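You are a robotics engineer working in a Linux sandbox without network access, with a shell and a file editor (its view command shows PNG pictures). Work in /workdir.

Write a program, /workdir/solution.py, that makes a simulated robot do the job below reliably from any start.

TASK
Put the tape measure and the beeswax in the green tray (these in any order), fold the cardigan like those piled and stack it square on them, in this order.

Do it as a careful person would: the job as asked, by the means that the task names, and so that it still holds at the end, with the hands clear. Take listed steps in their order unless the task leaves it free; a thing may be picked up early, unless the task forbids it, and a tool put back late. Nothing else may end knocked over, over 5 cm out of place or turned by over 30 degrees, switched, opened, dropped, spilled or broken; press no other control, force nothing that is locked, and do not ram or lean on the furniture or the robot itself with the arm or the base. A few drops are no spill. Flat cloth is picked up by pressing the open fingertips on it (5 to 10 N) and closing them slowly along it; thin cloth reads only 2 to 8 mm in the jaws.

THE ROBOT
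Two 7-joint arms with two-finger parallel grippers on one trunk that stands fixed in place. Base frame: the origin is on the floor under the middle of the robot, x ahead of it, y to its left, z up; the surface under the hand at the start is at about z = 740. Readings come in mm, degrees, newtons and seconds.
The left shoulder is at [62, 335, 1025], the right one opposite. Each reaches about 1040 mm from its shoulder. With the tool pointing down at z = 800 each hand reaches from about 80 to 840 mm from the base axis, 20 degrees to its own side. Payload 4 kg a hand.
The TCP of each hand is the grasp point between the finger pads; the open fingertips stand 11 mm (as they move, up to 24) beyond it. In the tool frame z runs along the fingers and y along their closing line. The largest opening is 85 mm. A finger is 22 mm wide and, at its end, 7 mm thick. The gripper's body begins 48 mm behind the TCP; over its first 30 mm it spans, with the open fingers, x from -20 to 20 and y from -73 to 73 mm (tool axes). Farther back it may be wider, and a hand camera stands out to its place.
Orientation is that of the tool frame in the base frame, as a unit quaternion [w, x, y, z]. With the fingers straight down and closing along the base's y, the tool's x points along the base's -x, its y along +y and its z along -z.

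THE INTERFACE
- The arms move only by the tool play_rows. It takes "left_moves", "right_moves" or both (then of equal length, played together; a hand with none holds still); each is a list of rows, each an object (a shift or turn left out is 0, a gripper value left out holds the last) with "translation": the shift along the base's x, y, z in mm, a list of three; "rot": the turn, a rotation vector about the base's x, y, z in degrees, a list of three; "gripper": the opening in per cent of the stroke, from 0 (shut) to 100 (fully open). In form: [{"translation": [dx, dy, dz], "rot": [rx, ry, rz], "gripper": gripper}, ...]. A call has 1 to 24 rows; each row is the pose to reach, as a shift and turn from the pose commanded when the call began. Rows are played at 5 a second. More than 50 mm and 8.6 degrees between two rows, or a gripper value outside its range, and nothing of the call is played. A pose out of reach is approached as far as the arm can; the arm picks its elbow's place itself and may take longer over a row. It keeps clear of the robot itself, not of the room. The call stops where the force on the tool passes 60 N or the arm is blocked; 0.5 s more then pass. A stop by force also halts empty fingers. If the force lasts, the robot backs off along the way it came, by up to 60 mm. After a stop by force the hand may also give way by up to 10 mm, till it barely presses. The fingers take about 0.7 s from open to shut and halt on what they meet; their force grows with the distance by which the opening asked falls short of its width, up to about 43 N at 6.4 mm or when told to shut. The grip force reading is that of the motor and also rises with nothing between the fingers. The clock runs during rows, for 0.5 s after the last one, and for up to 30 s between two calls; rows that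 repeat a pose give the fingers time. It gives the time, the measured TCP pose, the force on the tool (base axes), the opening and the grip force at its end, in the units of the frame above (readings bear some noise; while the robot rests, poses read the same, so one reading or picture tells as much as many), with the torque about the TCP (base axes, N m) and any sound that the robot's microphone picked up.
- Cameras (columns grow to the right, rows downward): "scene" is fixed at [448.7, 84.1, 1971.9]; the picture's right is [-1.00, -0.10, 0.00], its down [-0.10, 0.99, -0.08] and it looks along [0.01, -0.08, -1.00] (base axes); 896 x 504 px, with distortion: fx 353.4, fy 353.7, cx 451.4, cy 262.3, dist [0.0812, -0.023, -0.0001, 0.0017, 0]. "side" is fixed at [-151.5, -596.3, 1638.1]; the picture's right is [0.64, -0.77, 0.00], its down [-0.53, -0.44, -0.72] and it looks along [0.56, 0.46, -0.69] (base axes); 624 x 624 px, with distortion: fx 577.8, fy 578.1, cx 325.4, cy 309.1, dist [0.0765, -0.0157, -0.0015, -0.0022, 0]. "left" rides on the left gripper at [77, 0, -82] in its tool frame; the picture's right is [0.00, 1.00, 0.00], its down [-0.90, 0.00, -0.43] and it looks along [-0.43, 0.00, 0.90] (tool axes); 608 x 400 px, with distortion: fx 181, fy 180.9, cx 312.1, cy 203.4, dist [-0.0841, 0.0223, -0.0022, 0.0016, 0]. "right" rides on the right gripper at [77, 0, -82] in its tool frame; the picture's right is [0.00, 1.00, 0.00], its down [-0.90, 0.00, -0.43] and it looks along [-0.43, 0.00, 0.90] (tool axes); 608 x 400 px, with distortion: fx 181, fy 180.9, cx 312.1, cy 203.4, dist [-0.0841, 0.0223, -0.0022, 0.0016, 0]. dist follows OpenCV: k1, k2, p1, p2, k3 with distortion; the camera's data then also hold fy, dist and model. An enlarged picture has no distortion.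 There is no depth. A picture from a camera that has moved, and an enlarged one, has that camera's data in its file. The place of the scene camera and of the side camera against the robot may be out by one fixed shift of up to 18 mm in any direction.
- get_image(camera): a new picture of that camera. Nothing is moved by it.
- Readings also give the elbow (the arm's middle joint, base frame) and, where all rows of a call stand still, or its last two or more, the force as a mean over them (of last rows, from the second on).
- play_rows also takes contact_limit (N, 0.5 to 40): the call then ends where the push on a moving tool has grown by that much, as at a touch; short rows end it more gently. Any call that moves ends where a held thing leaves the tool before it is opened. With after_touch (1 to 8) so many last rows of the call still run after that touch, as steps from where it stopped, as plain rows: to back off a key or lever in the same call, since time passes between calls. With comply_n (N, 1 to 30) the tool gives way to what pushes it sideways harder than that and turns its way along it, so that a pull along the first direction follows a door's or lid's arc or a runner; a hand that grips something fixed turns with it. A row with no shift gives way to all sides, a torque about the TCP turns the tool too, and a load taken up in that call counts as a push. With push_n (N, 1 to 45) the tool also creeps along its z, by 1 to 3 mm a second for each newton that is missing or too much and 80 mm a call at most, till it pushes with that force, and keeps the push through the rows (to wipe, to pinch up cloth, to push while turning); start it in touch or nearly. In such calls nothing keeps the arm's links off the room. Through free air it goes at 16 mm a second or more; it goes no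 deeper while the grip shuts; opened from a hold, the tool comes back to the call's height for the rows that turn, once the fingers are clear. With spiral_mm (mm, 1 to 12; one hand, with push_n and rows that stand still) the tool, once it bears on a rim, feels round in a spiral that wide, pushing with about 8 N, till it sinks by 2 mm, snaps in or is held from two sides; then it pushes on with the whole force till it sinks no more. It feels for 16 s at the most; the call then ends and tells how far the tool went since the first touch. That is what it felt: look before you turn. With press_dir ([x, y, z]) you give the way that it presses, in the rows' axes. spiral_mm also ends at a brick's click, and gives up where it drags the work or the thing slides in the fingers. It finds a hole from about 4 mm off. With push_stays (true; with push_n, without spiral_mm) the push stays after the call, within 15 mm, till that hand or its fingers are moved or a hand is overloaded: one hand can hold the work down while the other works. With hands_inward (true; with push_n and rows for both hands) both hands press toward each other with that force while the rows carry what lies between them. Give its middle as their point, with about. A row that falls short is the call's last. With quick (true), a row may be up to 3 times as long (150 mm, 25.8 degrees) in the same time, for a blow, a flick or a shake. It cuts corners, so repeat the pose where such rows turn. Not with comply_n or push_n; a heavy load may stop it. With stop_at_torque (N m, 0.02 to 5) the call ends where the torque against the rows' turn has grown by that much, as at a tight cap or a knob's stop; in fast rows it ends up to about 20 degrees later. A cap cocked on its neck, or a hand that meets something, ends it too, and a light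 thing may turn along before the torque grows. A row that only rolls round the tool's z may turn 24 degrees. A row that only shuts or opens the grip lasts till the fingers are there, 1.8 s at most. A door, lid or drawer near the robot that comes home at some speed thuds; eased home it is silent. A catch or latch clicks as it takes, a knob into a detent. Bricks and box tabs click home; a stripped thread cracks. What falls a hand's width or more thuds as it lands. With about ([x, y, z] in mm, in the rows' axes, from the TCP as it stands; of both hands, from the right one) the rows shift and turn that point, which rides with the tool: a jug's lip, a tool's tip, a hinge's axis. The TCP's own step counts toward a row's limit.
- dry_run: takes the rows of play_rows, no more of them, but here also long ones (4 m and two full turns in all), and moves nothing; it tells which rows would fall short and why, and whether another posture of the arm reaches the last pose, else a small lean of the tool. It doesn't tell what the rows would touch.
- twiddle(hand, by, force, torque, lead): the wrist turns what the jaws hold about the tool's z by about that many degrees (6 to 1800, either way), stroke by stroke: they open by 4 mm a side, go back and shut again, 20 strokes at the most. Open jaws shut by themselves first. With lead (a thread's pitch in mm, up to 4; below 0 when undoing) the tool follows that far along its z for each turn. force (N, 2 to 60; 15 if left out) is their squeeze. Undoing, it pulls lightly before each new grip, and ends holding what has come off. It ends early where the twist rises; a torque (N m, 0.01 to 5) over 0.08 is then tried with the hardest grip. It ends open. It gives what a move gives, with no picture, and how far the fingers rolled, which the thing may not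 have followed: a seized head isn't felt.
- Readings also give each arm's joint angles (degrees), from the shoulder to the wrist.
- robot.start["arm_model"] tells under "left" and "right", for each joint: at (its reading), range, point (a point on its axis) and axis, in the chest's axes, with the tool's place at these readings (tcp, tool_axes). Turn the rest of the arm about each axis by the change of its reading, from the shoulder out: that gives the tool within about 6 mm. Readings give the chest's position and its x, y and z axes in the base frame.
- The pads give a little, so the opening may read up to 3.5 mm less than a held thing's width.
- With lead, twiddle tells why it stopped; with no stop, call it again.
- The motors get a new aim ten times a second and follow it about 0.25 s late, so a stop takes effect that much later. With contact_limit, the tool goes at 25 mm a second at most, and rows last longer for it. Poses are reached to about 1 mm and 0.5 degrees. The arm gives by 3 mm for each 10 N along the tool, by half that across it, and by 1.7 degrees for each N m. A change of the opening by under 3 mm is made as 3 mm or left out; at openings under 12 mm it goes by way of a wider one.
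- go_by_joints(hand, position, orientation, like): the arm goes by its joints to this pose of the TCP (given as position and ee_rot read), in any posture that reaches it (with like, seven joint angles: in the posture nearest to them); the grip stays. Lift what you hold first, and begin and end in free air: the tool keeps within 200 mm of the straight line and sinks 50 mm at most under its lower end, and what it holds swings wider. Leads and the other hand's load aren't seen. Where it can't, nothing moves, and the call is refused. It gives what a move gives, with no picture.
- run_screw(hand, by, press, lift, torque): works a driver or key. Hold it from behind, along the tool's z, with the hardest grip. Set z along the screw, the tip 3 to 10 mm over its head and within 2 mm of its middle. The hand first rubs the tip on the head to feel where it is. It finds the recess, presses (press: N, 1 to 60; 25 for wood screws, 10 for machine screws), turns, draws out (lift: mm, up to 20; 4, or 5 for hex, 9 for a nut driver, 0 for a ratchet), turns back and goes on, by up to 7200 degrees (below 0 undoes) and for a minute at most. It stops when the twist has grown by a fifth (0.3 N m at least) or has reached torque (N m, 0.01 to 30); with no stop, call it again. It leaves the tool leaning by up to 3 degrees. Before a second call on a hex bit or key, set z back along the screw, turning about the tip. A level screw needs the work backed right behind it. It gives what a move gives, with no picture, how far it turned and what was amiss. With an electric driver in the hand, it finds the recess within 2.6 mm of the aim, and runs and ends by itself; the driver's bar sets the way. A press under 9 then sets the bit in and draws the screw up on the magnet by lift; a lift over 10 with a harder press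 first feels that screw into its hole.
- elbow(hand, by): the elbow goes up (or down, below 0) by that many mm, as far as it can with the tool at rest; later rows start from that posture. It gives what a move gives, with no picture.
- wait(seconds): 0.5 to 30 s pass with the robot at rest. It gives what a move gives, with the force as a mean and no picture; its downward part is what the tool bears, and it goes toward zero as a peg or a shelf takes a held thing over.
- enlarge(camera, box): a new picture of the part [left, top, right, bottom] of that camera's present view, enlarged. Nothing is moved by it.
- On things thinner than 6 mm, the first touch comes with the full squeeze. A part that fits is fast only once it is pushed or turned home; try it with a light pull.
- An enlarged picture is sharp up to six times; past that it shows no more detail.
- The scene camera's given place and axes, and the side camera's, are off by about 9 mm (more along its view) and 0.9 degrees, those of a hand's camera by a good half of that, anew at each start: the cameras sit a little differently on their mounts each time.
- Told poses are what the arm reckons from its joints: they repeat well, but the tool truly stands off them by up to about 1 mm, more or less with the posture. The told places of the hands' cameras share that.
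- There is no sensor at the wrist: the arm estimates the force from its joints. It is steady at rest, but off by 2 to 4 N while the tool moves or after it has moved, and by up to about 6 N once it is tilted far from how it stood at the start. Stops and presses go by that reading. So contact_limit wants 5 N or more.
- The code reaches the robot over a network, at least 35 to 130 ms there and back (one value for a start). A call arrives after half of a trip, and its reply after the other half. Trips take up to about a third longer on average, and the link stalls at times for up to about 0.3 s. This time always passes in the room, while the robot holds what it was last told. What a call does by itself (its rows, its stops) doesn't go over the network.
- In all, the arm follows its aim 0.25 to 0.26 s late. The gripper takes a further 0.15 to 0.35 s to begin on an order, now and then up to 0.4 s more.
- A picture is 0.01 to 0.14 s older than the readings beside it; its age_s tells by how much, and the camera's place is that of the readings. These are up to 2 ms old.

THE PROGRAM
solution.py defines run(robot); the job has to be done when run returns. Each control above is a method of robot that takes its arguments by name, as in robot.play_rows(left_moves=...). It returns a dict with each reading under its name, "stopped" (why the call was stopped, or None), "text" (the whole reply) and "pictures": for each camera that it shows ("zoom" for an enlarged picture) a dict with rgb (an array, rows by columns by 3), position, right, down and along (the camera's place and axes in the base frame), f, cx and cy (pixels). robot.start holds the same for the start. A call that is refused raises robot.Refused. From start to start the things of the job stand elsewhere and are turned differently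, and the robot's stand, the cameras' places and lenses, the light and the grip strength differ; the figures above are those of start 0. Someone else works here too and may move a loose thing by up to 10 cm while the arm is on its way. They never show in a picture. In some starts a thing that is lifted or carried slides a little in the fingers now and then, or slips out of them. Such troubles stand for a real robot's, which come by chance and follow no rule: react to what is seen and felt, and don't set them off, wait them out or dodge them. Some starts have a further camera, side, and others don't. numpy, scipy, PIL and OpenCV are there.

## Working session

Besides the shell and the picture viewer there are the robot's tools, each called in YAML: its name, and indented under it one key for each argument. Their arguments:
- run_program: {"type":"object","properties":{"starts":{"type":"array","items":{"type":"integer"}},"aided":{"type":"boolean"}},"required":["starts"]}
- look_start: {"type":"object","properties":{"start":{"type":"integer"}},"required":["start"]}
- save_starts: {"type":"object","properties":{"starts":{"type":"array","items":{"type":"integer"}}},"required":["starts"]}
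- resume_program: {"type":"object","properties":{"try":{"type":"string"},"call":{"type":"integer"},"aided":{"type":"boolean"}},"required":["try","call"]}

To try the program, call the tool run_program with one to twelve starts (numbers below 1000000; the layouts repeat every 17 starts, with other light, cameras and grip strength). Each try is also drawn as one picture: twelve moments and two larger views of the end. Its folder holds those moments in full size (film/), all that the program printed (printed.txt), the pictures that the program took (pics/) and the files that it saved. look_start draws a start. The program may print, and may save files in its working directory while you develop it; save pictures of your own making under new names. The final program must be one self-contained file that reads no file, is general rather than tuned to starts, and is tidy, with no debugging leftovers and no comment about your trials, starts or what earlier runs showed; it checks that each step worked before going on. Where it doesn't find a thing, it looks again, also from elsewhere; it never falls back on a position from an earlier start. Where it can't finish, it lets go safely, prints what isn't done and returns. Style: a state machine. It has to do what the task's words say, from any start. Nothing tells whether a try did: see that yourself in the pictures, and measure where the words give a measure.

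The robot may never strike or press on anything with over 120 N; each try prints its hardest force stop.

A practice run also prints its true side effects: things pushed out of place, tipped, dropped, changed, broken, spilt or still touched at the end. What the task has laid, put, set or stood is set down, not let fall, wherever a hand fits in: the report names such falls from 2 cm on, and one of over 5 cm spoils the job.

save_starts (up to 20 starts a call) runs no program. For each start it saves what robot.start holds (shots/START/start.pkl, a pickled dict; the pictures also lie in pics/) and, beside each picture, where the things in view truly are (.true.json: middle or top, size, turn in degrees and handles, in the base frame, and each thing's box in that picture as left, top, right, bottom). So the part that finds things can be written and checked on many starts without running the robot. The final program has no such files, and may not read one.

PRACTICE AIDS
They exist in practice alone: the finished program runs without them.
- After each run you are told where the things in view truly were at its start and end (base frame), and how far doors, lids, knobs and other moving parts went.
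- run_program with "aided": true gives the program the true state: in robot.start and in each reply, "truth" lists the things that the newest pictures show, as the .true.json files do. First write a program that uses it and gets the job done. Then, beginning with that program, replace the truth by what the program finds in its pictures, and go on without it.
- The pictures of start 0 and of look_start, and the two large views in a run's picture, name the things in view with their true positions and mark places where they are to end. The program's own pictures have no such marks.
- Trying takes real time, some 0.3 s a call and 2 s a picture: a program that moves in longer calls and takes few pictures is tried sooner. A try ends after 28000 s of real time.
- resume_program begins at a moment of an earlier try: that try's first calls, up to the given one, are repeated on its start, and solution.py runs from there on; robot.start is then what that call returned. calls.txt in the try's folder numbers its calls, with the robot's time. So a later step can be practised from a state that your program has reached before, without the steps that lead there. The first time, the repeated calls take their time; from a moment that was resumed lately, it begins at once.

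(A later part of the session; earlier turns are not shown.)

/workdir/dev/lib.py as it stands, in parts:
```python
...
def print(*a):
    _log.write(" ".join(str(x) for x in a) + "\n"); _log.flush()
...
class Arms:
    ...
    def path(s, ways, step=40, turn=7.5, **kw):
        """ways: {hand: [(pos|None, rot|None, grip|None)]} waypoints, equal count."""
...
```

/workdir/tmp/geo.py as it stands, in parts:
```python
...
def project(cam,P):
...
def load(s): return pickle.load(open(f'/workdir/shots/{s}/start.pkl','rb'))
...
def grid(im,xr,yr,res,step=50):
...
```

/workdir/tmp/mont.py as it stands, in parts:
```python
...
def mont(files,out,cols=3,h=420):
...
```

View /workdir/tmp/a.png

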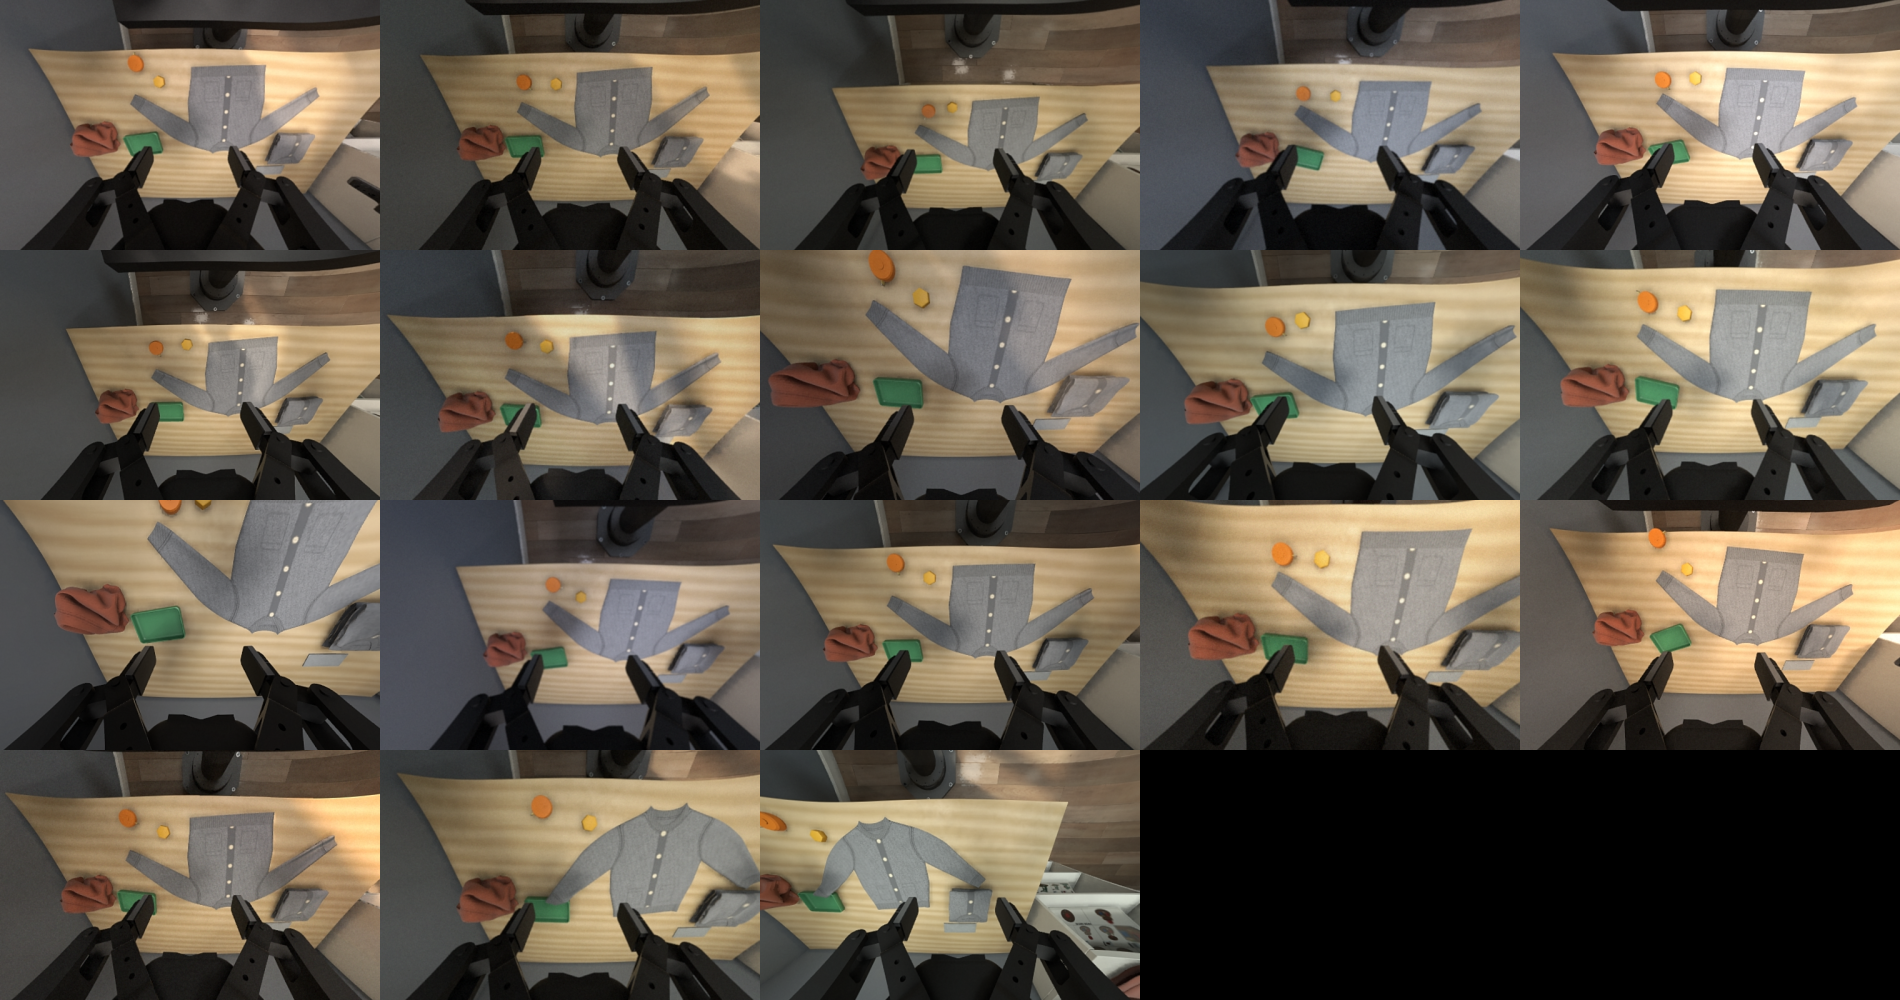

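```bash
cd /workdir/tmp; cat > col.py <<'E'
from geo import *
from scipy.spatial.transform import Rotation as Rot
np.set_printoptions(precision=2,suppress=True,linewidth=200)
def things(s):
    T={}
    for f in glob.glob(f'/workdir/shots/{s}/pics/*.true.json')+glob.glob(f'/workdir/shots/{s%17}/pics/*.true.json'):
        for t in json.load(open(f))['things']:
            if 'centre' in t and not (t['name']=='folded cardigan' and t['centre'][2]<770): T[t['name']]=t
    return T
if __name__=='__main__':
  for s in range(34):
    st=load(s); T=things(s); out=[]
    for h in ('left','right'):
        c=st['pictures'][h]; w,x,y,z=st[h+'_ee_rot']; R=Rot.from_quat([x,y,z,w])
        out.append((c['rgb'].shape[:2],round(c['f']),R.inv().apply(np.array(c['position'])-st[h+'_position']).round(0),R.inv().apply(c['along']),np.array(c['dist'][:2])))
    print(s,*out[0],'|',out[1][1],out[1][2], list(st['pictures']), np.round(st['chest position']))
E
python3 col.py
```

```text
0 (400, 608) 181 [ 77.   0. -81.] [-0.43  0.    0.9 ] [-0.08  0.02] | 181 [ 77.  -0. -81.] ['scene', 'right', 'left', 'side'] [   0.   -0. 1025.]
1 (400, 608) 181 [ 76.  -0. -82.] [-0.43  0.    0.9 ] [-0.08  0.02] | 181 [ 77.   0. -81.] ['scene', 'right', 'left', 'side'] [   0.    0. 1025.]
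2 (400, 608) 181 [ 77.   1. -81.] [-0.43  0.    0.9 ] [-0.08  0.02] | 181 [ 77.  -0. -81.] ['scene', 'right', 'left', 'side'] [   0.   -0. 1025.]
3 (400, 608) 181 [ 77.   1. -81.] [-0.43  0.    0.9 ] [-0.08  0.02] | 181 [ 77.  -0. -80.] ['scene', 'right', 'left', 'side'] [   0.   -0. 1025.]
4 (400, 608) 181 [ 78.  -0. -82.] [-0.43 -0.    0.9 ] [-0.08  0.02] | 181 [ 77.  -0. -81.] ['scene', 'right', 'left', 'side'] [   0.    0. 1025.]
5 (400, 608) 181 [ 76.   0. -81.] [-0.43 -0.    0.9 ] [-0.08  0.02] | 181 [ 77.  -0. -81.] ['scene', 'right', 'left', 'side'] [  -0.    0. 1025.]
6 (400, 608) 181 [ 77.   1. -81.] [-0.43 -0.    0.9 ] [-0.08  0.02] | 181 [ 77.   0. -81.] ['scene', 'right', 'left', 'side'] [  -0.    0. 1025.]
7 (400, 608) 181 [ 78.   0. -82.] [-0.43  0.    0.9 ] [-0.08  0.02] | 181 [ 77.  -0. -81.] ['scene', 'right', 'left', 'side'] [   0.   -0. 1025.]
8 (400, 608) 181 [ 76.   0. -81.] [-0.43 -0.    0.9 ] [-0.08  0.02] | 181 [ 77.   0. -81.] ['scene', 'right', 'left', 'side'] [   0.    0. 1025.]
9 (400, 608) 181 [ 78.  -0. -82.] [-0.43  0.    0.9 ] [-0.08  0.02] | 181 [ 77.   0. -81.] ['scene', 'right', 'left', 'side'] [   0.   -0. 1025.]
10 (400, 608) 181 [ 78.   0. -82.] [-0.43 -0.    0.9 ] [-0.08  0.02] | 181 [ 77.   0. -81.] ['scene', 'right', 'left', 'side'] [   0.   -0. 1025.]
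11 (400, 608) 181 [ 77.  -1. -81.] [-0.43  0.    0.9 ] [-0.08  0.02] | 181 [ 77.   0. -81.] ['scene', 'right', 'left', 'side'] [  -0.   -0. 1025.]
12 (400, 608) 181 [ 76.   0. -82.] [-0.43 -0.    0.9 ] [-0.08  0.02] | 181 [ 77.   0. -81.] ['scene', 'right', 'left', 'side'] [   0.    0. 1025.]
13 (400, 608) 181 [ 76.   0. -81.] [-0.43 -0.    0.9 ] [-0.08  0.02] | 181 [ 77.   1. -81.] ['scene', 'right', 'left', 'side'] [  -0.    0. 1025.]
14 (400, 608) 181 [ 77.  -0. -82.] [-0.43 -0.    0.9 ] [-0.08  0.02] | 181 [ 77.  -0. -81.] ['scene', 'right', 'left', 'side'] [  -0.    0. 1025.]
15 (400, 608) 181 [ 77.  -1. -81.] [-0.43 -0.    0.9 ] [-0.08  0.02] | 181 [ 76.  -0. -81.] ['scene', 'right', 'left', 'side'] [   0.   -0. 1025.]
16 (400, 608) 181 [ 77.  -0. -81.] [-0.43 -0.    0.9 ] [-0.08  0.02] | 181 [ 77.  -0. -81.] ['scene', 'right', 'left', 'side'] [   0.    0. 1025.]
17 (400, 608) 181 [ 77.   0. -82.] [-0.43 -0.    0.9 ] [-0.08  0.02] | 181 [ 77.  -0. -81.] ['scene', 'right', 'left', 'side'] [   0.   -0. 1025.]
18 (400, 608) 181 [ 77.  -0. -82.] [-0.43 -0.    0.9 ] [-0.08  0.02] | 181 [ 77.  -0. -81.] ['scene', 'right', 'left', 'side'] [  -0.   -0. 1025.]
19 (400, 608) 181 [ 76.  -1. -81.] [-0.43  0.    0.9 ] [-0.08  0.02] | 181 [ 77.   0. -81.] ['scene', 'right', 'left', 'side'] [   0.   -0. 1025.]
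20 (400, 608) 181 [ 77.  -1. -82.] [-0.43 -0.    0.9 ] [-0.08  0.02] | 181 [ 76.  -0. -81.] ['scene', 'right', 'left', 'side'] [   0.   -0. 1025.]
21 (400, 608) 181 [ 77.  -0. -81.] [-0.43  0.    0.9 ] [-0.08  0.02] | 181 [ 77.   0. -81.] ['scene', 'right', 'left', 'side'] [   0.   -0. 1025.]
22 (400, 608) 181 [ 76.  -0. -81.] [-0.43  0.    0.9 ] [-0.08  0.02] | 181 [ 77.   0. -81.] ['scene', 'right', 'left', 'side'] [   0.    0. 1025.]
23 (400, 608) 181 [ 77.  -1. -82.] [-0.43  0.    0.9 ] [-0.08  0.02] | 181 [ 77.  -0. -81.] ['scene', 'right', 'left', 'side'] [  -0.    0. 1025.]
24 (400, 608) 181 [ 76.   0. -81.] [-0.43  0.    0.9 ] [-0.08  0.02] | 181 [ 77.   0. -81.] ['scene', 'right', 'left', 'side'] [   0.   -0. 1025.]
25 (400, 608) 181 [ 78.   0. -81.] [-0.43 -0.    0.9 ] [-0.08  0.02] | 181 [ 77.  -0. -81.] ['scene', 'right', 'left', 'side'] [  -0.   -0. 1025.]
26 (400, 608) 181 [ 76.   0. -82.] [-0.43  0.    0.9 ] [-0.08  0.02] | 181 [ 77.   0. -81.] ['scene', 'right', 'left', 'side'] [   0.    0. 1025.]
27 (400, 608) 181 [ 77.  -1. -82.] [-0.43 -0.    0.9 ] [-0.08  0.02] | 181 [ 77.   0. -81.] ['scene', 'right', 'left', 'side'] [   0.   -0. 1025.]
28 (400, 608) 181 [ 77.  -0. -81.] [-0.43  0.    0.9 ] [-0.08  0.02] | 181 [ 77.   0. -81.] ['scene', 'right', 'left', 'side'] [   0.   -0. 1025.]
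29 (400, 608) 181 [ 78.  -0. -82.] [-0.43 -0.    0.9 ] [-0.08  0.02] | 181 [ 77.  -0. -81.] ['scene', 'right', 'left', 'side'] [  -0.   -0. 1025.]
30 (400, 608) 181 [ 77.  -0. -81.] [-0.43  0.    0.9 ] [-0.08  0.02] | 181 [ 77.  -0. -81.] ['scene', 'right', 'left', 'side'] [  -0.   -0. 1025.]
31 (400, 608) 181 [ 77.   0. -81.] [-0.43  0.    0.9 ] [-0.08  0.02] | 181 [ 77.  -0. -81.] ['scene', 'right', 'left', 'side'] [  -0.   -0. 1025.]
32 (400, 608) 181 [ 78.   0. -81.] [-0.43 -0.    0.9 ] [-0.08  0.02] | 181 [ 77.  -0. -81.] ['scene', 'right', 'left', 'side'] [   0.   -0. 1025.]
33 (400, 608) 181 [ 77.  -1. -81.] [-0.43  0.    0.9 ] [-0.08  0.02] | 181 [ 77.  -0. -81.] ['scene', 'right', 'left', 'side'] [  -0.   -0. 1025.]
```

```bash
cd /workdir/tmp; cat > col2.py <<'E'
from col import *
acc={}
for s in range(34):
    st=load(s); T=things(s)
    for h in ('left','right'):
        c=st['pictures'][h]; L=np.log(cv2.GaussianBlur(c['rgb'].astype(np.float32),(0,0),0.7)+4)
        F=np.dstack([L[...,0]-L[...,1],L[...,1]-L[...,2],L[...,1]])
        def samp(P):
            uv=project(c,np.array(P,float).reshape(-1,3)).round().astype(int)
            ok=(uv[:,0]>3)&(uv[:,0]<604)&(uv[:,1]>3)&(uv[:,1]<225)
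            return F[uv[ok,1],uv[ok,0]]
        g=np.array(T['grey cardigan']['centre'])
        if s%17==16: continue
        wood=samp([g+[x,y,0] for x in range(-200,-130,6) for y in range(180,300,6)]+[g+[x,y,0] for x in range(-205,-20,6) for y in range(175,195,6)]+[g+[x,y,0] for x in range(160,200,6) for y in (-200,-190,190,200)])
        if len(wood)<20: continue
        w=np.median(wood,0)
        d={'woodabs':w[None],'wood':wood-w,'cloth':samp([g+[x,y*k,0] for x in range(-140,100,6) for y in range(40,100,6) for k in (1,-1)])-w}
        for k,z in (('tape measure',10),('beeswax',10),('green tray',-5)):
            if k in T and h=='right': d[k]=samp([np.array(T[k]['centre'])+[x,y,z] for x in (-4,0,4) for y in (-4,0,4)])-w
        if h=='right': d['shorts']=samp([g+[100+x,-550+y,30] for x in range(-20,20,5) for y in range(-20,20,5)])-w
        for k,v in d.items():
            if len(v): acc.setdefault(k,[]).append(np.percentile(v,[3,50,97],axis=0))
for k,v in acc.items():
    v=np.array(v); print(k,len(v),'\n  lo',v[:,0].min(0),' medmin',v[:,1].min(0),'med',np.median(v[:,1],0),'medmax',v[:,1].max(0),'hi',v[:,2].max(0))
print(np.array(acc['beeswax'])[:,1].T); print(np.array(acc['tape measure'])[:,1].T);print(np.array(acc['shorts'])[:,1].T)
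E
python3 col2.py
```

```text
woodabs 64 
  lo [0.01 0.16 4.84]  medmin [0.01 0.16 4.84] med [0.14 0.25 5.17] medmax [0.25 0.34 5.42] hi [0.25 0.34 5.42]
wood 64 
  lo [-0.14 -0.06 -0.34]  medmin [ 0.  0. -0.] med [0. 0. 0.] medmax [0. 0. 0.] hi [0.08 0.08 0.27]
cloth 64 
  lo [-0.19 -0.34 -0.69]  medmin [-0.17 -0.32 -0.6 ] med [-0.13 -0.25 -0.21] medmax [-0.05 -0.22  0.01] hi [-0.04 -0.2   0.06]
tape measure 31 
  lo [ 0.32  0.25 -0.81]  medmin [ 0.33  0.27 -0.79] med [ 0.4   0.61 -0.47] medmax [ 0.44  0.78 -0.31] hi [ 0.45  0.81 -0.3 ]
beeswax 31 
  lo [-0.02  0.25 -0.37]  medmin [-0.    0.47 -0.3 ] med [ 0.11  0.54 -0.03] medmax [0.13 0.64 0.09] hi [0.14 0.71 0.11]
green tray 6 
  lo [-0.7   0.05 -0.63]  medmin [-0.69  0.06 -0.62] med [-0.66  0.1  -0.37] medmax [-0.6   0.15 -0.34] hi [-0.6   0.15 -0.32]
shorts 17 
  lo [ 0.25 -0.12 -1.65]  medmin [ 0.36 -0.04 -1.45] med [ 0.41 -0.01 -0.97] medmax [ 0.44  0.03 -0.77] hi [ 0.48  0.05 -0.72]
[[ 0.12  0.11  0.12  0.11  0.11  0.12  0.12  0.1   0.11  0.09  0.09  0.11  0.11  0.1   0.1   0.09  0.12  0.09  0.11  0.11 -0.    0.11  0.12  0.09  0.1   0.04  0.13  0.09  0.07  0.01  0.08]
 [ 0.54  0.57  0.58  0.55  0.47  0.55  0.54  0.51  0.53  0.5   0.48  0.56  0.5   0.53  0.49  0.53  0.48  0.57  0.54  0.57  0.47  0.58  0.64  0.5   0.53  0.5   0.54  0.54  0.47  0.58  0.6 ]
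 [-0.1   0.01 -0.01 -0.01  0.02 -0.04 -0.08  0.01 -0.    0.09 -0.28 -0.2  -0.04 -0.1   0.08 -0.3  -0.19 -0.15 -0.03 -0.03  0.03 -0.08 -0.12 -0.14  0.02  0.05 -0.29  0.08  0.    0.01  0.04]]
[[ 0.43  0.42  0.38  0.43  0.41  0.42  0.39  0.38  0.41  0.39  0.33  0.41  0.39  0.38  0.4   0.43  0.43  0.39  0.36  0.4   0.4   0.42  0.44  0.4   0.4   0.4   0.39  0.4   0.38  0.41  0.4 ]
 [ 0.58  0.68  0.43  0.72  0.57  0.68  0.48  0.45  0.53  0.6   0.27  0.63  0.53  0.48  0.59  0.63  0.63  0.67  0.29  0.51  0.64  0.55  0.78  0.61  0.66  0.69  0.47  0.67  0.67  0.69  0.67]
 [-0.54 -0.41 -0.36 -0.5  -0.39 -0.47 -0.57 -0.43 -0.4  -0.31 -0.48 -0.52 -0.41 -0.48 -0.38 -0.79 -0.65 -0.61 -0.49 -0.47 -0.43 -0.57 -0.7  -0.55 -0.4  -0.4  -0.44 -0.38 -0.35 -0.42 -0.47]]
[[ 0.42  0.42  0.41  0.42  0.42  0.36  0.44  0.41  0.39  0.43  0.39  0.39  0.4   0.41  0.42  0.43  0.41]
 [ 0.02 -0.02 -0.02  0.02 -0.02 -0.04  0.03 -0.01 -0.01 -0.01  0.01 -0.03 -0.01 -0.02  0.01 -0.    0.01]
 [-0.97 -0.78 -0.85 -1.1  -0.77 -0.97 -1.04 -1.   -1.45 -1.07 -1.02 -1.07 -0.86 -0.85 -1.02 -0.87 -0.81]]
```

```bash
mkdir -p /workdir/src; cd /workdir/src; cat > a_base.py <<'E'
"""Puts the tape measure and the beeswax in the tray, folds the cardigan and stacks it on the pile.

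Everything is found with the two hand cameras. The cardigan is laid on its face, its sleeves and
sides are folded in, its collar half is folded over the hem half, and both hands lay the packet on
the pile. Lengths are in mm and angles in degrees, in the base frame.
"""
from collections import Counter, namedtuple

import cv2
import numpy as np
from scipy import ndimage
from scipy.optimize import least_squares
from scipy.spatial.transform import Rotation as Rot

TABLE = 740.0
HANDS = ("left", "right")
SIDE = {"left": 1, "right": -1}
OTHER = {"left": "right", "right": "left"}
SHOULDER = {hand: np.array([62.0, 335.0 * SIDE[hand], 1025.0]) for hand in HANDS}
X, Y, Z = np.eye(3)
STROKE = 85.0  # the jaws' widest opening
TIP = 22.0  # from the TCP to the fingertips; all places of a hand are those of its tips
WRIST = 332.0  # from the fingertips back to the middle of the wrist
NEAR, FAR = 268.0, 705.0  # how near to the shoulder and how far from it the wrist can be
HELD = 0.9  # jaws that read more than this have cloth between them

Way = namedtuple("Way", "tip rot opening", defaults=(None,))


class Trouble(Exception):
    """A step did not work."""


# ---------------------------------------------------------------- geometry

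def unit(vector):
    return np.asarray(vector, float) / max(np.linalg.norm(vector), 1e-9)


def at(place, z):
    return np.array([place[0], place[1], z], float)


def level(heading):
    """The level unit vector at this angle from the base's x."""
    return np.array([np.cos(np.radians(heading)), np.sin(np.radians(heading)), 0.0])


def heading_of(vector):
    return float(np.degrees(np.arctan2(vector[1], vector[0])))


def wrap(angle, period=360.0):
    return (angle + period / 2) % period - period / 2


def about(axis, angle):
    return Rot.from_rotvec(np.radians(angle) * unit(axis))


def upright(yaw):
    """Fingers straight down, closing along yaw + 90, with the camera toward yaw + 180."""
    return about(Z, yaw) * about(Y, 180)


def leaning(direction, angle):
    """The turn that swings the fingers from straight down toward a level direction."""
    return about(np.cross(-Z, direction), angle)


def lean_and_yaw(hand, rot):
    """Splits an orientation into a lean and a yaw, counted the way this wrist can turn."""
    fingers = rot.apply(Z)
    lean = unit(np.cross(-Z, fingers)) * np.arccos(np.clip(-fingers[2], -1, 1))
    yaw = heading_of(-(Rot.from_rotvec(-lean) * rot).apply(X))
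    return lean, 120 * SIDE[hand] + wrap(yaw - 120 * SIDE[hand])


def within_reach(hand, tip, rot, margin=0.0):
    """The orientation nearest to rot that keeps the wrist within the arm's reach."""
    back, home = -rot.apply(Z), SHOULDER[hand] - tip
    gap = np.linalg.norm(home)
    limits = [np.arccos(np.clip((gap ** 2 + WRIST ** 2 - span ** 2) / (2 * gap * WRIST), -1, 1))
              for span in (NEAR + margin, FAR - margin)]
    angle = np.arccos(np.clip(back @ home / gap, -1, 1))
    return about(np.cross(home, back), np.degrees(np.clip(angle, *limits) - angle)) * rot


def level_reach(hand, tip, rot):
    """Leans about the closing line as far as the reach needs, so the fingertips stay level."""
    def cost(lean):
        leant = about(rot.apply(Y), lean) * rot
        rest = (within_reach(hand, tip, leant, 8) * leant.inv()).magnitude()
        return abs(lean) + 5 * np.degrees(rest)

    lean = min(range(-30, 31, 2), key=cost)
    return within_reach(hand, tip, about(rot.apply(Y), lean) * rot)


class Frame:
    """A place and a heading on the table: u runs ahead, v to the left."""

    def __init__(self, origin, heading):
        self.origin, self.heading = at(origin, 0), heading
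        self.u, self.v = level(heading), level(heading + 90)

    def point(self, u, v, z=TABLE):
        return self.origin + u * self.u + v * self.v + z * Z

    def local(self, points):
        shifted = np.asarray(points, float)[..., :2] - self.origin[:2]
        return shifted @ self.u[:2], shifted @ self.v[:2]


def extent(along, across, middle, half_width):
    """The least and the greatest value of along, in the band where across is near middle."""
    band = along[np.abs(across - middle) <= half_width]
    if len(band) < 4:
        raise Trouble("there is no cloth where it should be")
    return band.min(), band.max()


# ---------------------------------------------------------------- the arms

class Arms:
    """Moves the hands by the places of their fingertips."""

    def __init__(self, robot):
        self.robot, self.reading = robot, robot.start

    def rot(self, hand):
        w, x, y, z = self.reading[hand + "_ee_rot"]
        return Rot.from_quat([x, y, z, w])

    def tip(self, hand):
        return np.array(self.reading[hand + "_position"]) + self.rot(hand).apply(TIP * Z)

    def width(self, hand):
        return self.reading[hand + "_gripper_width"]

    def shifted(self, hand, shift, opening=None):
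        return Way(self.tip(hand) + shift, self.rot(hand), opening)

    def move(self, ways, step=46.0, **options):
        """Goes through each hand's list of ways; tells whether a touch ended the move."""
        rows = self._rows(ways, step)
        count = len(next(iter(rows.values())))
        for part in np.array_split(np.arange(count), -(-count // 24)):
            if self._play({hand: [rows[hand][i] for i in part] for hand in rows}, **options):
                return True
        for hand, (*_, last) in rows.items():
            turn = np.degrees((last.rot * self.rot(hand).inv()).magnitude())
            if np.linalg.norm(last.tip - self.tip(hand)) > 15 or turn > 12:
                raise Trouble(f"the {hand} hand fell short of {last.tip.round()}")
        return False

    def grip(self, openings):
        self._play({hand: [self.shifted(hand, 0, opening)] for hand, opening in openings.items()})

    def pinch(self, inward, opening):
        """Presses the open fingertips on cloth and shuts them, the outer toward the inner one."""
        shut = [0, 0, 1 / 6, 2 / 6, 3 / 6, 4 / 6, 5 / 6, 1, 1, 1]
        self._play({hand: [self.shifted(hand, 0.42 * opening * k * way, opening * (1 - k))
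                           for k in shut] for hand, way in inward.items()}, push_n=7)
        return all(self.width(hand) > HELD for hand in inward)

    def unpinch(self, outward, opening):
        """A pinch in reverse, which spreads the gathered cloth again."""
        self._play({hand: [self.shifted(hand, 0.42 * opening * k * way, opening * k)
                           for k in (0.2, 0.4, 0.6, 0.8, 1, 1)] for hand, way in outward.items()})

    def _rows(self, ways, step):
        rows = {hand: [Way(self.tip(hand), self.rot(hand))] for hand in ways}
        begins = {hand: rows[hand][0] for hand in ways}
        for ends in zip(*ways.values()):
            ends = dict(zip(ways, ends))
            count = max(1, *(int(np.ceil(np.linalg.norm(ends[hand].tip - begins[hand].tip) / step))
                             for hand in ways))
            while True:
                leg = {hand: self._leg(hand, begins[hand], ends[hand], count) for hand in ways}
                over = max(self._stride([rows[hand][-1]] + leg[hand]) for hand in ways)
                if over <= 1:
                    break
                if count > 200:
                    raise Trouble("no smooth way was found for the arm")
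                count = max(count + 1, int(count * over))
            for hand in ways:
                rows[hand] += leg[hand]
            begins = ends
        return {hand: rows[hand][1:] for hand in ways}

    @staticmethod
    def _leg(hand, begin, end, count):
        (lean0, yaw0), (lean1, yaw1) = lean_and_yaw(hand, begin.rot), lean_and_yaw(hand, end.rot)
        leg = []
        for k in np.arange(1, count + 1) / count:
            tip = begin.tip + k * (end.tip - begin.tip)
            rot = Rot.from_rotvec(lean0 + k * (lean1 - lean0)) * upright(yaw0 + k * (yaw1 - yaw0))
            leg.append(Way(tip, within_reach(hand, tip, rot), end.opening))
        return leg

    @staticmethod
    def _stride(rows):
        """The longest step between these rows, as a share of what a row may have."""
        rots = Rot.concatenate([row.rot for row in rows])
        places = np.array([row.tip for row in rows]) - rots.apply(TIP * Z)
        return max(np.linalg.norm(np.diff(places, axis=0), axis=1).max() / 48.5,
                   np.degrees((rots[1:] * rots[:-1].inv()).magnitude()).max() / 8.3)

    def _play(self, rows, **options):
        for hand, ways in rows.items():
            place, back = np.array(self.reading[hand + "_position"]), self.rot(hand).inv()
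            options[hand + "_moves"] = moves = []
            for way in ways:
                moves.append({"translation": (way.tip - way.rot.apply(TIP * Z) - place).tolist(),
                              "rot": np.degrees((way.rot * back).as_rotvec()).tolist()})
                if way.opening is not None:
                    moves[-1]["gripper"] = float(np.clip(100 * way.opening / STROKE, 0, 100))
        self.reading = self.robot.play_rows(**options)
        stopped = self.reading["stopped"]
        if stopped and "contact_limit" not in options:
            raise Trouble(f"the arm was stopped: {stopped}")
        return bool(stopped)


E
cat > b_eyes.py <<'E'
# ---------------------------------------------------------------- seeing

class Camera:
    """A hand camera's picture, with the camera's pose corrected by how it sits on its mount."""

    def __init__(self, picture, opening, mount=(0.0,) * 6):
        self.picture, self.opening = picture, opening
        told = np.array([picture["right"], picture["down"], picture["along"]], float).T
        self.axes = told @ Rot.from_rotvec(np.radians(mount[3:])).as_matrix()
        self.place = np.array(picture["position"], float) + told @ np.array(mount[:3])

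    def slopes(self, points):
        """The rays to points, as their right and down parts for each unit along the view."""
        rays = (np.asarray(points, float) - self.place) @ self.axes
        depth = np.maximum(rays[..., 2], 1e-3)
        return rays[..., 0] / depth, rays[..., 1] / depth

    def pixels(self, x, y):
        picture = self.picture
        k1, k2, p1, p2, k3 = picture.get("dist", (0,) * 5)
        r2 = x * x + y * y
        scale = 1 + r2 * (k1 + r2 * (k2 + r2 * k3))
        column = x * scale + 2 * p1 * x * y + p2 * (r2 + 2 * x * x)
        row = y * scale + 2 * p2 * x * y + p1 * (r2 + 2 * y * y)
        return (picture["cx"] + picture["f"] * column,
                picture["cy"] + picture.get("fy", picture["f"]) * row)

    def on_fingers(self, x, y):
        """Which rays meet the camera's own gripper."""
        toward = np.maximum(0.43 + 0.9 * y, 1e-3)
        short = 112 - 63 * (0.9 - 0.43 * y) / toward
        aside = np.abs(63 * x / toward)
        return (short > 0) & (aside < self.opening / 2 + 14 + 0.9 * short)


class View:
    """A picture redrawn as a plan of the level z, with its colours told from the table's."""

    def __init__(self, camera, z, centre, radius, cell=1.5):
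        self.camera, self.z, self.cell = camera, z, cell
        steps = np.arange(-radius, radius + cell, cell)
        self.grid = np.stack(np.meshgrid(centre[0] + steps, centre[1] + steps, indexing="ij"), -1)
        x, y = camera.slopes(np.dstack([self.grid, np.full(self.grid.shape[:2], z)]))
        x, y = np.clip(x, -4, 4), np.clip(y, -4, 4)
        columns, rows = (part.astype(np.float32) for part in camera.pixels(x, y))
        photo = np.ascontiguousarray(camera.picture["rgb"], np.float32)
        self.seen = ((columns > 1) & (columns < photo.shape[1] - 2) & (rows > 1)
                     & (rows < photo.shape[0] - 2) & ~camera.on_fingers(x, y))
        self.rgb = cv2.remap(cv2.GaussianBlur(photo, (0, 0), 0.7), columns, rows, cv2.INTER_LINEAR)
        red, green, blue = np.log(self.rgb + 4).transpose(2, 0, 1)
        red, yellow = red - green, green - blue
        wood = (self.seen & (np.abs(red - 0.13) < 0.19) & (np.abs(yellow - 0.27) < 0.15)
                & (green > 4.4))
        if wood.sum() < 100:
            raise Trouble("the table is not in view")
        self.red, self.yellow, self.light = (part - np.median(part[wood])
                                             for part in (red, yellow, green))

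    def colour(self, name):
        red, yellow, light = self.red, self.yellow, self.light
        glare = self.rgb[..., 0] > 243
        if name == "grey":
            mask = (yellow + 0.2 * red < -0.145) & (red > -0.36) & ~glare
        elif name == "orange":
            mask = (red > 0.24) & (yellow > 0.16) & (light > -1.3)
        elif name == "yellow":
            mask = (np.abs(red - 0.05) < 0.19) & (yellow > 0.27) & (light > -0.9)
        elif name == "green":
            mask = (red < -0.36) & (yellow > -0.12)
        else:
            mask = (np.abs(red + 0.02) < 0.17) & (np.abs(yellow) < 0.13) & (light > -0.8)
            mask |= glare & (np.abs(red) < 0.24) & (yellow < 0.2)
        return mask & self.seen

    def disc(self, diameter):
        size = int(diameter / self.cell) | 1
        return cv2.getStructuringElement(cv2.MORPH_ELLIPSE, (size, size))

    def blobs(self, name, least_width=4.5):
        """The patches of a colour, as masks, the largest first."""
        mask = cv2.morphologyEx(self.colour(name).astype(np.uint8), cv2.MORPH_OPEN,
                                self.disc(least_width))
        _, labels, stats, _ = cv2.connectedComponentsWithStats(mask, connectivity=4)
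        order = 1 + np.argsort(-stats[1:, cv2.CC_STAT_AREA])
        return [labels == label for label in order[:12]]

    def area(self, mask):
        return mask.sum() * self.cell ** 2

    def whole(self, mask):
        """Whether a patch lies wholly in view."""
        rim = ndimage.binary_dilation(mask, iterations=2)
        return rim[1:-1, 1:-1].sum() == rim.sum() and bool(self.seen[rim].all())

    def sample(self, values, points):
        index = (np.asarray(points, float)[..., :2] - self.grid[0, 0]) / self.cell
        return ndimage.map_coordinates(values.astype(np.float32), np.moveaxis(index, -1, 0), order=1)

    def cloth(self, near, least_width=4.5):
        """The points of the piece of grey cloth that covers most of the area round a place."""
        close = np.linalg.norm(self.grid - near[:2], axis=-1) < 70
        piece = max(self.blobs("grey"), key=lambda mask: (mask & close).sum(), default=None)
        if piece is None or self.area(piece & close) < 1500:
            raise Trouble("there is no cloth where it should be")
        piece = cv2.morphologyEx(ndimage.binary_fill_holes(piece).astype(np.uint8), cv2.MORPH_OPEN,
                                 self.disc(least_width), borderValue=0)
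        labels, count = ndimage.label(piece)
        if count == 0:
            raise Trouble("the cloth is too narrow")
        best = 1 + np.argmax(ndimage.sum(close, labels, range(1, count + 1)))
        return self.grid[labels == best]

    def buttons(self):
        """The middles of the small bright spots that lie on grey cloth."""
        spot, ground = (cv2.GaussianBlur(self.light, (0, 0), size / self.cell) for size in (3, 11))
        rise = spot - ground
        peaks = (rise > 0.13) & (rise == cv2.dilate(rise, self.disc(30))) & self.seen
        grey, ring = self.colour("grey"), np.array([level(a)[:2] for a in range(0, 360, 20)])
        found = []
        for i, j in np.argwhere(peaks):
            place, reach = self.grid[i, j], int(12 / self.cell)
            around = self.sample(self.light, place + 14 * ring)
            if (spot[i, j] - around.max() < 0.13 or min(i, j) < reach
                    or self.sample(grey, place + 20 * ring).mean() < 0.85):
                continue
            window = np.s_[i - reach:i + reach + 1, j - reach:j + reach + 1]
            weight = np.maximum(self.light[window] - (spot[i, j] + np.median(around)) / 2, 0)
            found.append(np.tensordot(weight, self.grid[window], 2) / weight.sum())
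        return np.array(found).reshape(-1, 2)


def button_row(buttons):
    """The longest row of buttons: evenly spaced and in a line."""
    best = buttons[:0]
    for first in buttons:
        for second in buttons:
            if not 50 < np.linalg.norm(second - first) < 90:
                continue
            row = [first, second]
            while True:
                misses = np.linalg.norm(buttons - (2 * row[-1] - row[-2]), axis=1)
                if misses.min() > 14:
                    break
                row.append(buttons[misses.argmin()])
            if len(row) > len(best):
                best = np.array(row)
    return best


def rectangle(points, heading=0.0):
    """The smallest rectangle round points: its frame, nearest to heading, its length and width."""
    turn = cv2.minAreaRect(points.astype(np.float32))[2]
    frame = Frame((0, 0), heading + wrap(turn - heading, 90))
    u, v = frame.local(points)
    middle = frame.point((u.min() + u.max()) / 2, (v.min() + v.max()) / 2)
    return Frame(middle, frame.heading), np.ptp(u), np.ptp(v)


class Eyes:
    """Takes pictures with the hand cameras and knows how these sit on their mounts."""

    def __init__(self, arms):
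        self.arms = arms
        self.mounts = {hand: np.zeros(6) for hand in HANDS}

    def shoot(self, hand):
        picture = self.arms.robot.get_image(camera=hand)["pictures"][hand]
        return Camera(picture, self.arms.width(hand), self.mounts[hand])

    @staticmethod
    def post(place, yaw, height):
        """The way from which a hand's camera has a place in the middle of its free view."""
        return Way(at(place, TABLE + height) + 57 * level(yaw), upright(yaw))

    def look(self, hand, place, z, yaw=90, height=270, radius=300):
        self.arms.move({hand: [self.post(place, SIDE[hand] * yaw, height)]})
        return View(self.shoot(hand), z, place, radius)

    def calibrate(self, views, marks):
        """Finds the mounts for which all (hand, view) pairs agree on the buttons near marks."""
        sights = []
        for hand, view in views:
            buttons = view.buttons()
            gaps = np.linalg.norm(buttons[:, None] - marks[None], axis=-1)
            rows, columns = np.nonzero(gaps < 28)
            if len(rows):
                spots = np.column_stack([buttons[rows], np.full(len(rows), view.z)])
                sights.append((hand, view.camera.picture, columns, view.camera.slopes(spots)))
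        counts = Counter(hand for hand, _, columns, _ in sights if len(columns) >= 2)
        if min(counts[hand] for hand in HANDS) < 3:
            raise Trouble("too few pictures show the buttons")

        def misfit(values):
            mounts, places = dict(zip(HANDS, values[:12].reshape(2, 6))), values[12:].reshape(-1, 3)
            parts = [values[:12] / np.tile([4, 4, 5, 0.45, 0.45, 0.45], 2),
                     (places[:, 2] - TABLE - 5) / 2, (places[:, :2] - marks).ravel() / 50]
            for hand, picture, columns, seen in sights:
                slopes = Camera(picture, 0, mounts[hand]).slopes(places[columns])
                parts.append(np.subtract(slopes, seen).ravel() / 0.002)
            return np.concatenate(parts)

        start = np.concatenate([np.zeros(12), *(at(mark, TABLE + 5) for mark in marks)])
        fit = least_squares(misfit, start, loss="soft_l1", f_scale=2, max_nfev=40)
        self.mounts = dict(zip(HANDS, fit.x[:12].reshape(2, 6)))


E
cat > /workdir/tmp/t1.py <<'E'
import sys,time; sys.path.insert(0,'/workdir/tmp')
from col import things, load; from mont import mont
exec(open('/workdir/src/a_base.py').read()+open('/workdir/src/b_eyes.py').read())
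np.set_printoptions(precision=0,suppress=True,linewidth=200)
def draw(v,marks=()):
    im=np.clip(v.rgb[:,:,::-1]*(190/np.percentile(v.rgb[v.seen],85)),0,255).astype(np.uint8).copy(); im[~v.seen]//=3
    for n,c in (('grey',(255,0,0)),('orange',(0,0,255)),('yellow',(255,0,255)),('green',(255,255,0))):
        for b in v.blobs(n): cv2.drawContours(im,cv2.findContours(b.astype(np.uint8),cv2.RETR_LIST,cv2.CHAIN_APPROX_NONE)[0],-1,c,1)
    for p in list(v.buttons())+list(marks):
        i,j=(p[:2]-v.grid[0,0])/v.cell; cv2.circle(im,(int(j+.5),int(i+.5)),6,(0,0,255),1)
    return np.ascontiguousarray(im[::-1,::-1])
if __name__=='__main__':
  ims=[]
  for s in range(34):
    st=load(s); T=things(s); o=[]
    for h in HANDS:
        t=time.time(); v=View(Camera(st['pictures'][h],85),745,(560,SIDE[h]*50),560,2); b=v.buttons(); r=button_row(b); t=time.time()-t
        o+=[len(b),len(r),'%.2f'%t]
        if s in (22,23,28,33,31,14): ims.append(draw(v))
    for n,k in (('orange','tape measure'),('yellow','beeswax'),('green','green tray')):
        o.append([(int(v.area(m)),(v.grid[m].mean(0)-(T[k]['centre'][:2] if k in T else 0)).round().tolist()) for m in v.blobs(n,10) if v.area(m)>500])
    print(s,*o)
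  mont(ims,'a.png',4,480)
E
cd /workdir/tmp; python3 t1.py
```

```text
0 4 4 0.07 7 5 0.04 [(2268, [2.0, -5.0])] [(1232, [3.0, -5.0])] [(10136, [-17.0, -14.0])]
1 4 4 0.03 6 4 0.03 [(2240, [0.0, 1.0])] [(1252, [0.0, 0.0])] [(12068, [-18.0, -10.0])]
2 2 2 0.03 3 2 0.03 [(2136, [-2.0, 0.0])] [(1300, [-3.0, 0.0])] []
3 3 3 0.03 3 3 0.02 [(2192, [4.0, 2.0])] [(1200, [5.0, -0.0])] []
4 4 4 0.03 5 4 0.03 [(2144, [-1.0, -3.0])] [(1192, [1.0, -3.0])] [(4156, [-42.0, -4.0])]
5 3 3 0.03 3 3 0.03 [(2388, [-4.0, -7.0])] [(1276, [-6.0, -5.0])] []
6 2 2 0.03 2 2 0.03 [(2196, [4.0, -8.0])] [(1320, [5.0, -6.0])] []
7 3 3 0.02 5 4 0.03 [(2224, [10.0, -4.0])] [(1220, [10.0, -3.0])] []
8 3 3 0.03 4 3 0.02 [(2252, [-1.0, -7.0])] [(1280, [-2.0, -4.0])] []
9 5 5 0.02 6 4 0.02 [(2100, [0.0, 2.0])] [(1116, [0.0, 0.0])] [(6536, [-34.0, -17.0])]
10 3 3 0.03 7 5 0.02 [(2124, [-6.0, -6.0])] [(1260, [-6.0, -5.0])] [(12160, [-20.0, -7.0])]
11 4 4 0.03 3 3 0.02 [(2216, [2.0, 2.0])] [(1272, [2.0, 4.0])] []
12 3 3 0.02 4 3 0.03 [(2088, [5.0, -5.0])] [(1220, [5.0, -5.0])] []
13 3 3 0.03 5 5 0.02 [(2368, [-9.0, -5.0])] [(1316, [-9.0, -0.0])] [(3116, [-43.0, -28.0])]
14 4 4 0.02 6 4 0.03 [(2652, [-9.0, -15.0])] [(1312, [-2.0, -12.0])] [(1912, [-46.0, 14.0])]
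15 4 4 0.03 4 3 0.03 [(2316, [0.0, -8.0])] [(1240, [1.0, -6.0])] []
16 3 3 0.03 2 2 0.02 [(2364, [1.0, -6.0])] [(1388, [2.0, -2.0])] []
17 6 5 0.02 5 4 0.03 [(2256, [2.0, -10.0])] [(1284, [2.0, -10.0])] [(2392, [-32.0, -59.0])]
18 3 3 0.02 5 4 0.03 [(2204, [2.0, 1.0])] [(1240, [3.0, 2.0])] [(1184, [-37.0, -61.0])]
19 3 3 0.03 2 2 0.02 [(2064, [1.0, -4.0])] [(1280, [-1.0, -4.0])] []
20 4 4 0.03 4 3 0.03 [(2068, [-3.0, 0.0])] [(1152, [-2.0, 1.0])] []
21 4 4 0.03 4 3 0.03 [(2232, [-2.0, -3.0])] [(1200, [-2.0, -3.0])] []
22 3 3 0.02 3 3 0.03 [(2256, [4.0, -0.0])] [(1300, [3.0, 2.0])] []
23 3 3 0.02 2 2 0.02 [(2380, [7.0, -1.0])] [(1324, [7.0, 1.0])] []
24 4 4 0.03 6 4 0.02 [(2684, [-11.0, -9.0])] [(1456, [-8.0, -4.0])] [(7120, [-27.0, -35.0])]
25 2 2 0.02 4 3 0.03 [(2372, [-4.0, -11.0])] [(1376, [-6.0, -8.0])] []
26 4 4 0.03 6 4 0.03 [(2408, [-3.0, -9.0])] [(1328, [-1.0, -8.0])] [(6260, [-32.0, -44.0])]
27 5 5 0.02 4 4 0.02 [(928, [8.0, 1.0])] [] [(15988, [-7.0, -3.0])]
28 4 4 0.03 4 3 0.03 [(2072, [5.0, 11.0])] [(1216, [6.0, 14.0])] []
29 4 4 0.03 4 3 0.03 [(2384, [-3.0, -8.0])] [(1336, [-2.0, -6.0])] []
30 3 3 0.03 5 4 0.02 [(2324, [-9.0, -1.0])] [(1260, [-8.0, 2.0])] [(1796, [-49.0, -55.0])]
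31 5 5 0.03 6 4 0.03 [(2464, [-2.0, -1.0])] [(1336, [2.0, -1.0])] [(5856, [-29.0, -10.0])]
32 4 3 0.02 4 3 0.02 [(2324, [-5.0, -3.0])] [(1320, [-5.0, -3.0])] [(736, [622.0, -434.0])]
33 3 3 0.03 4 3 0.02 [(2272, [0.0, -4.0])] [(1284, [2.0, 0.0])] []
```

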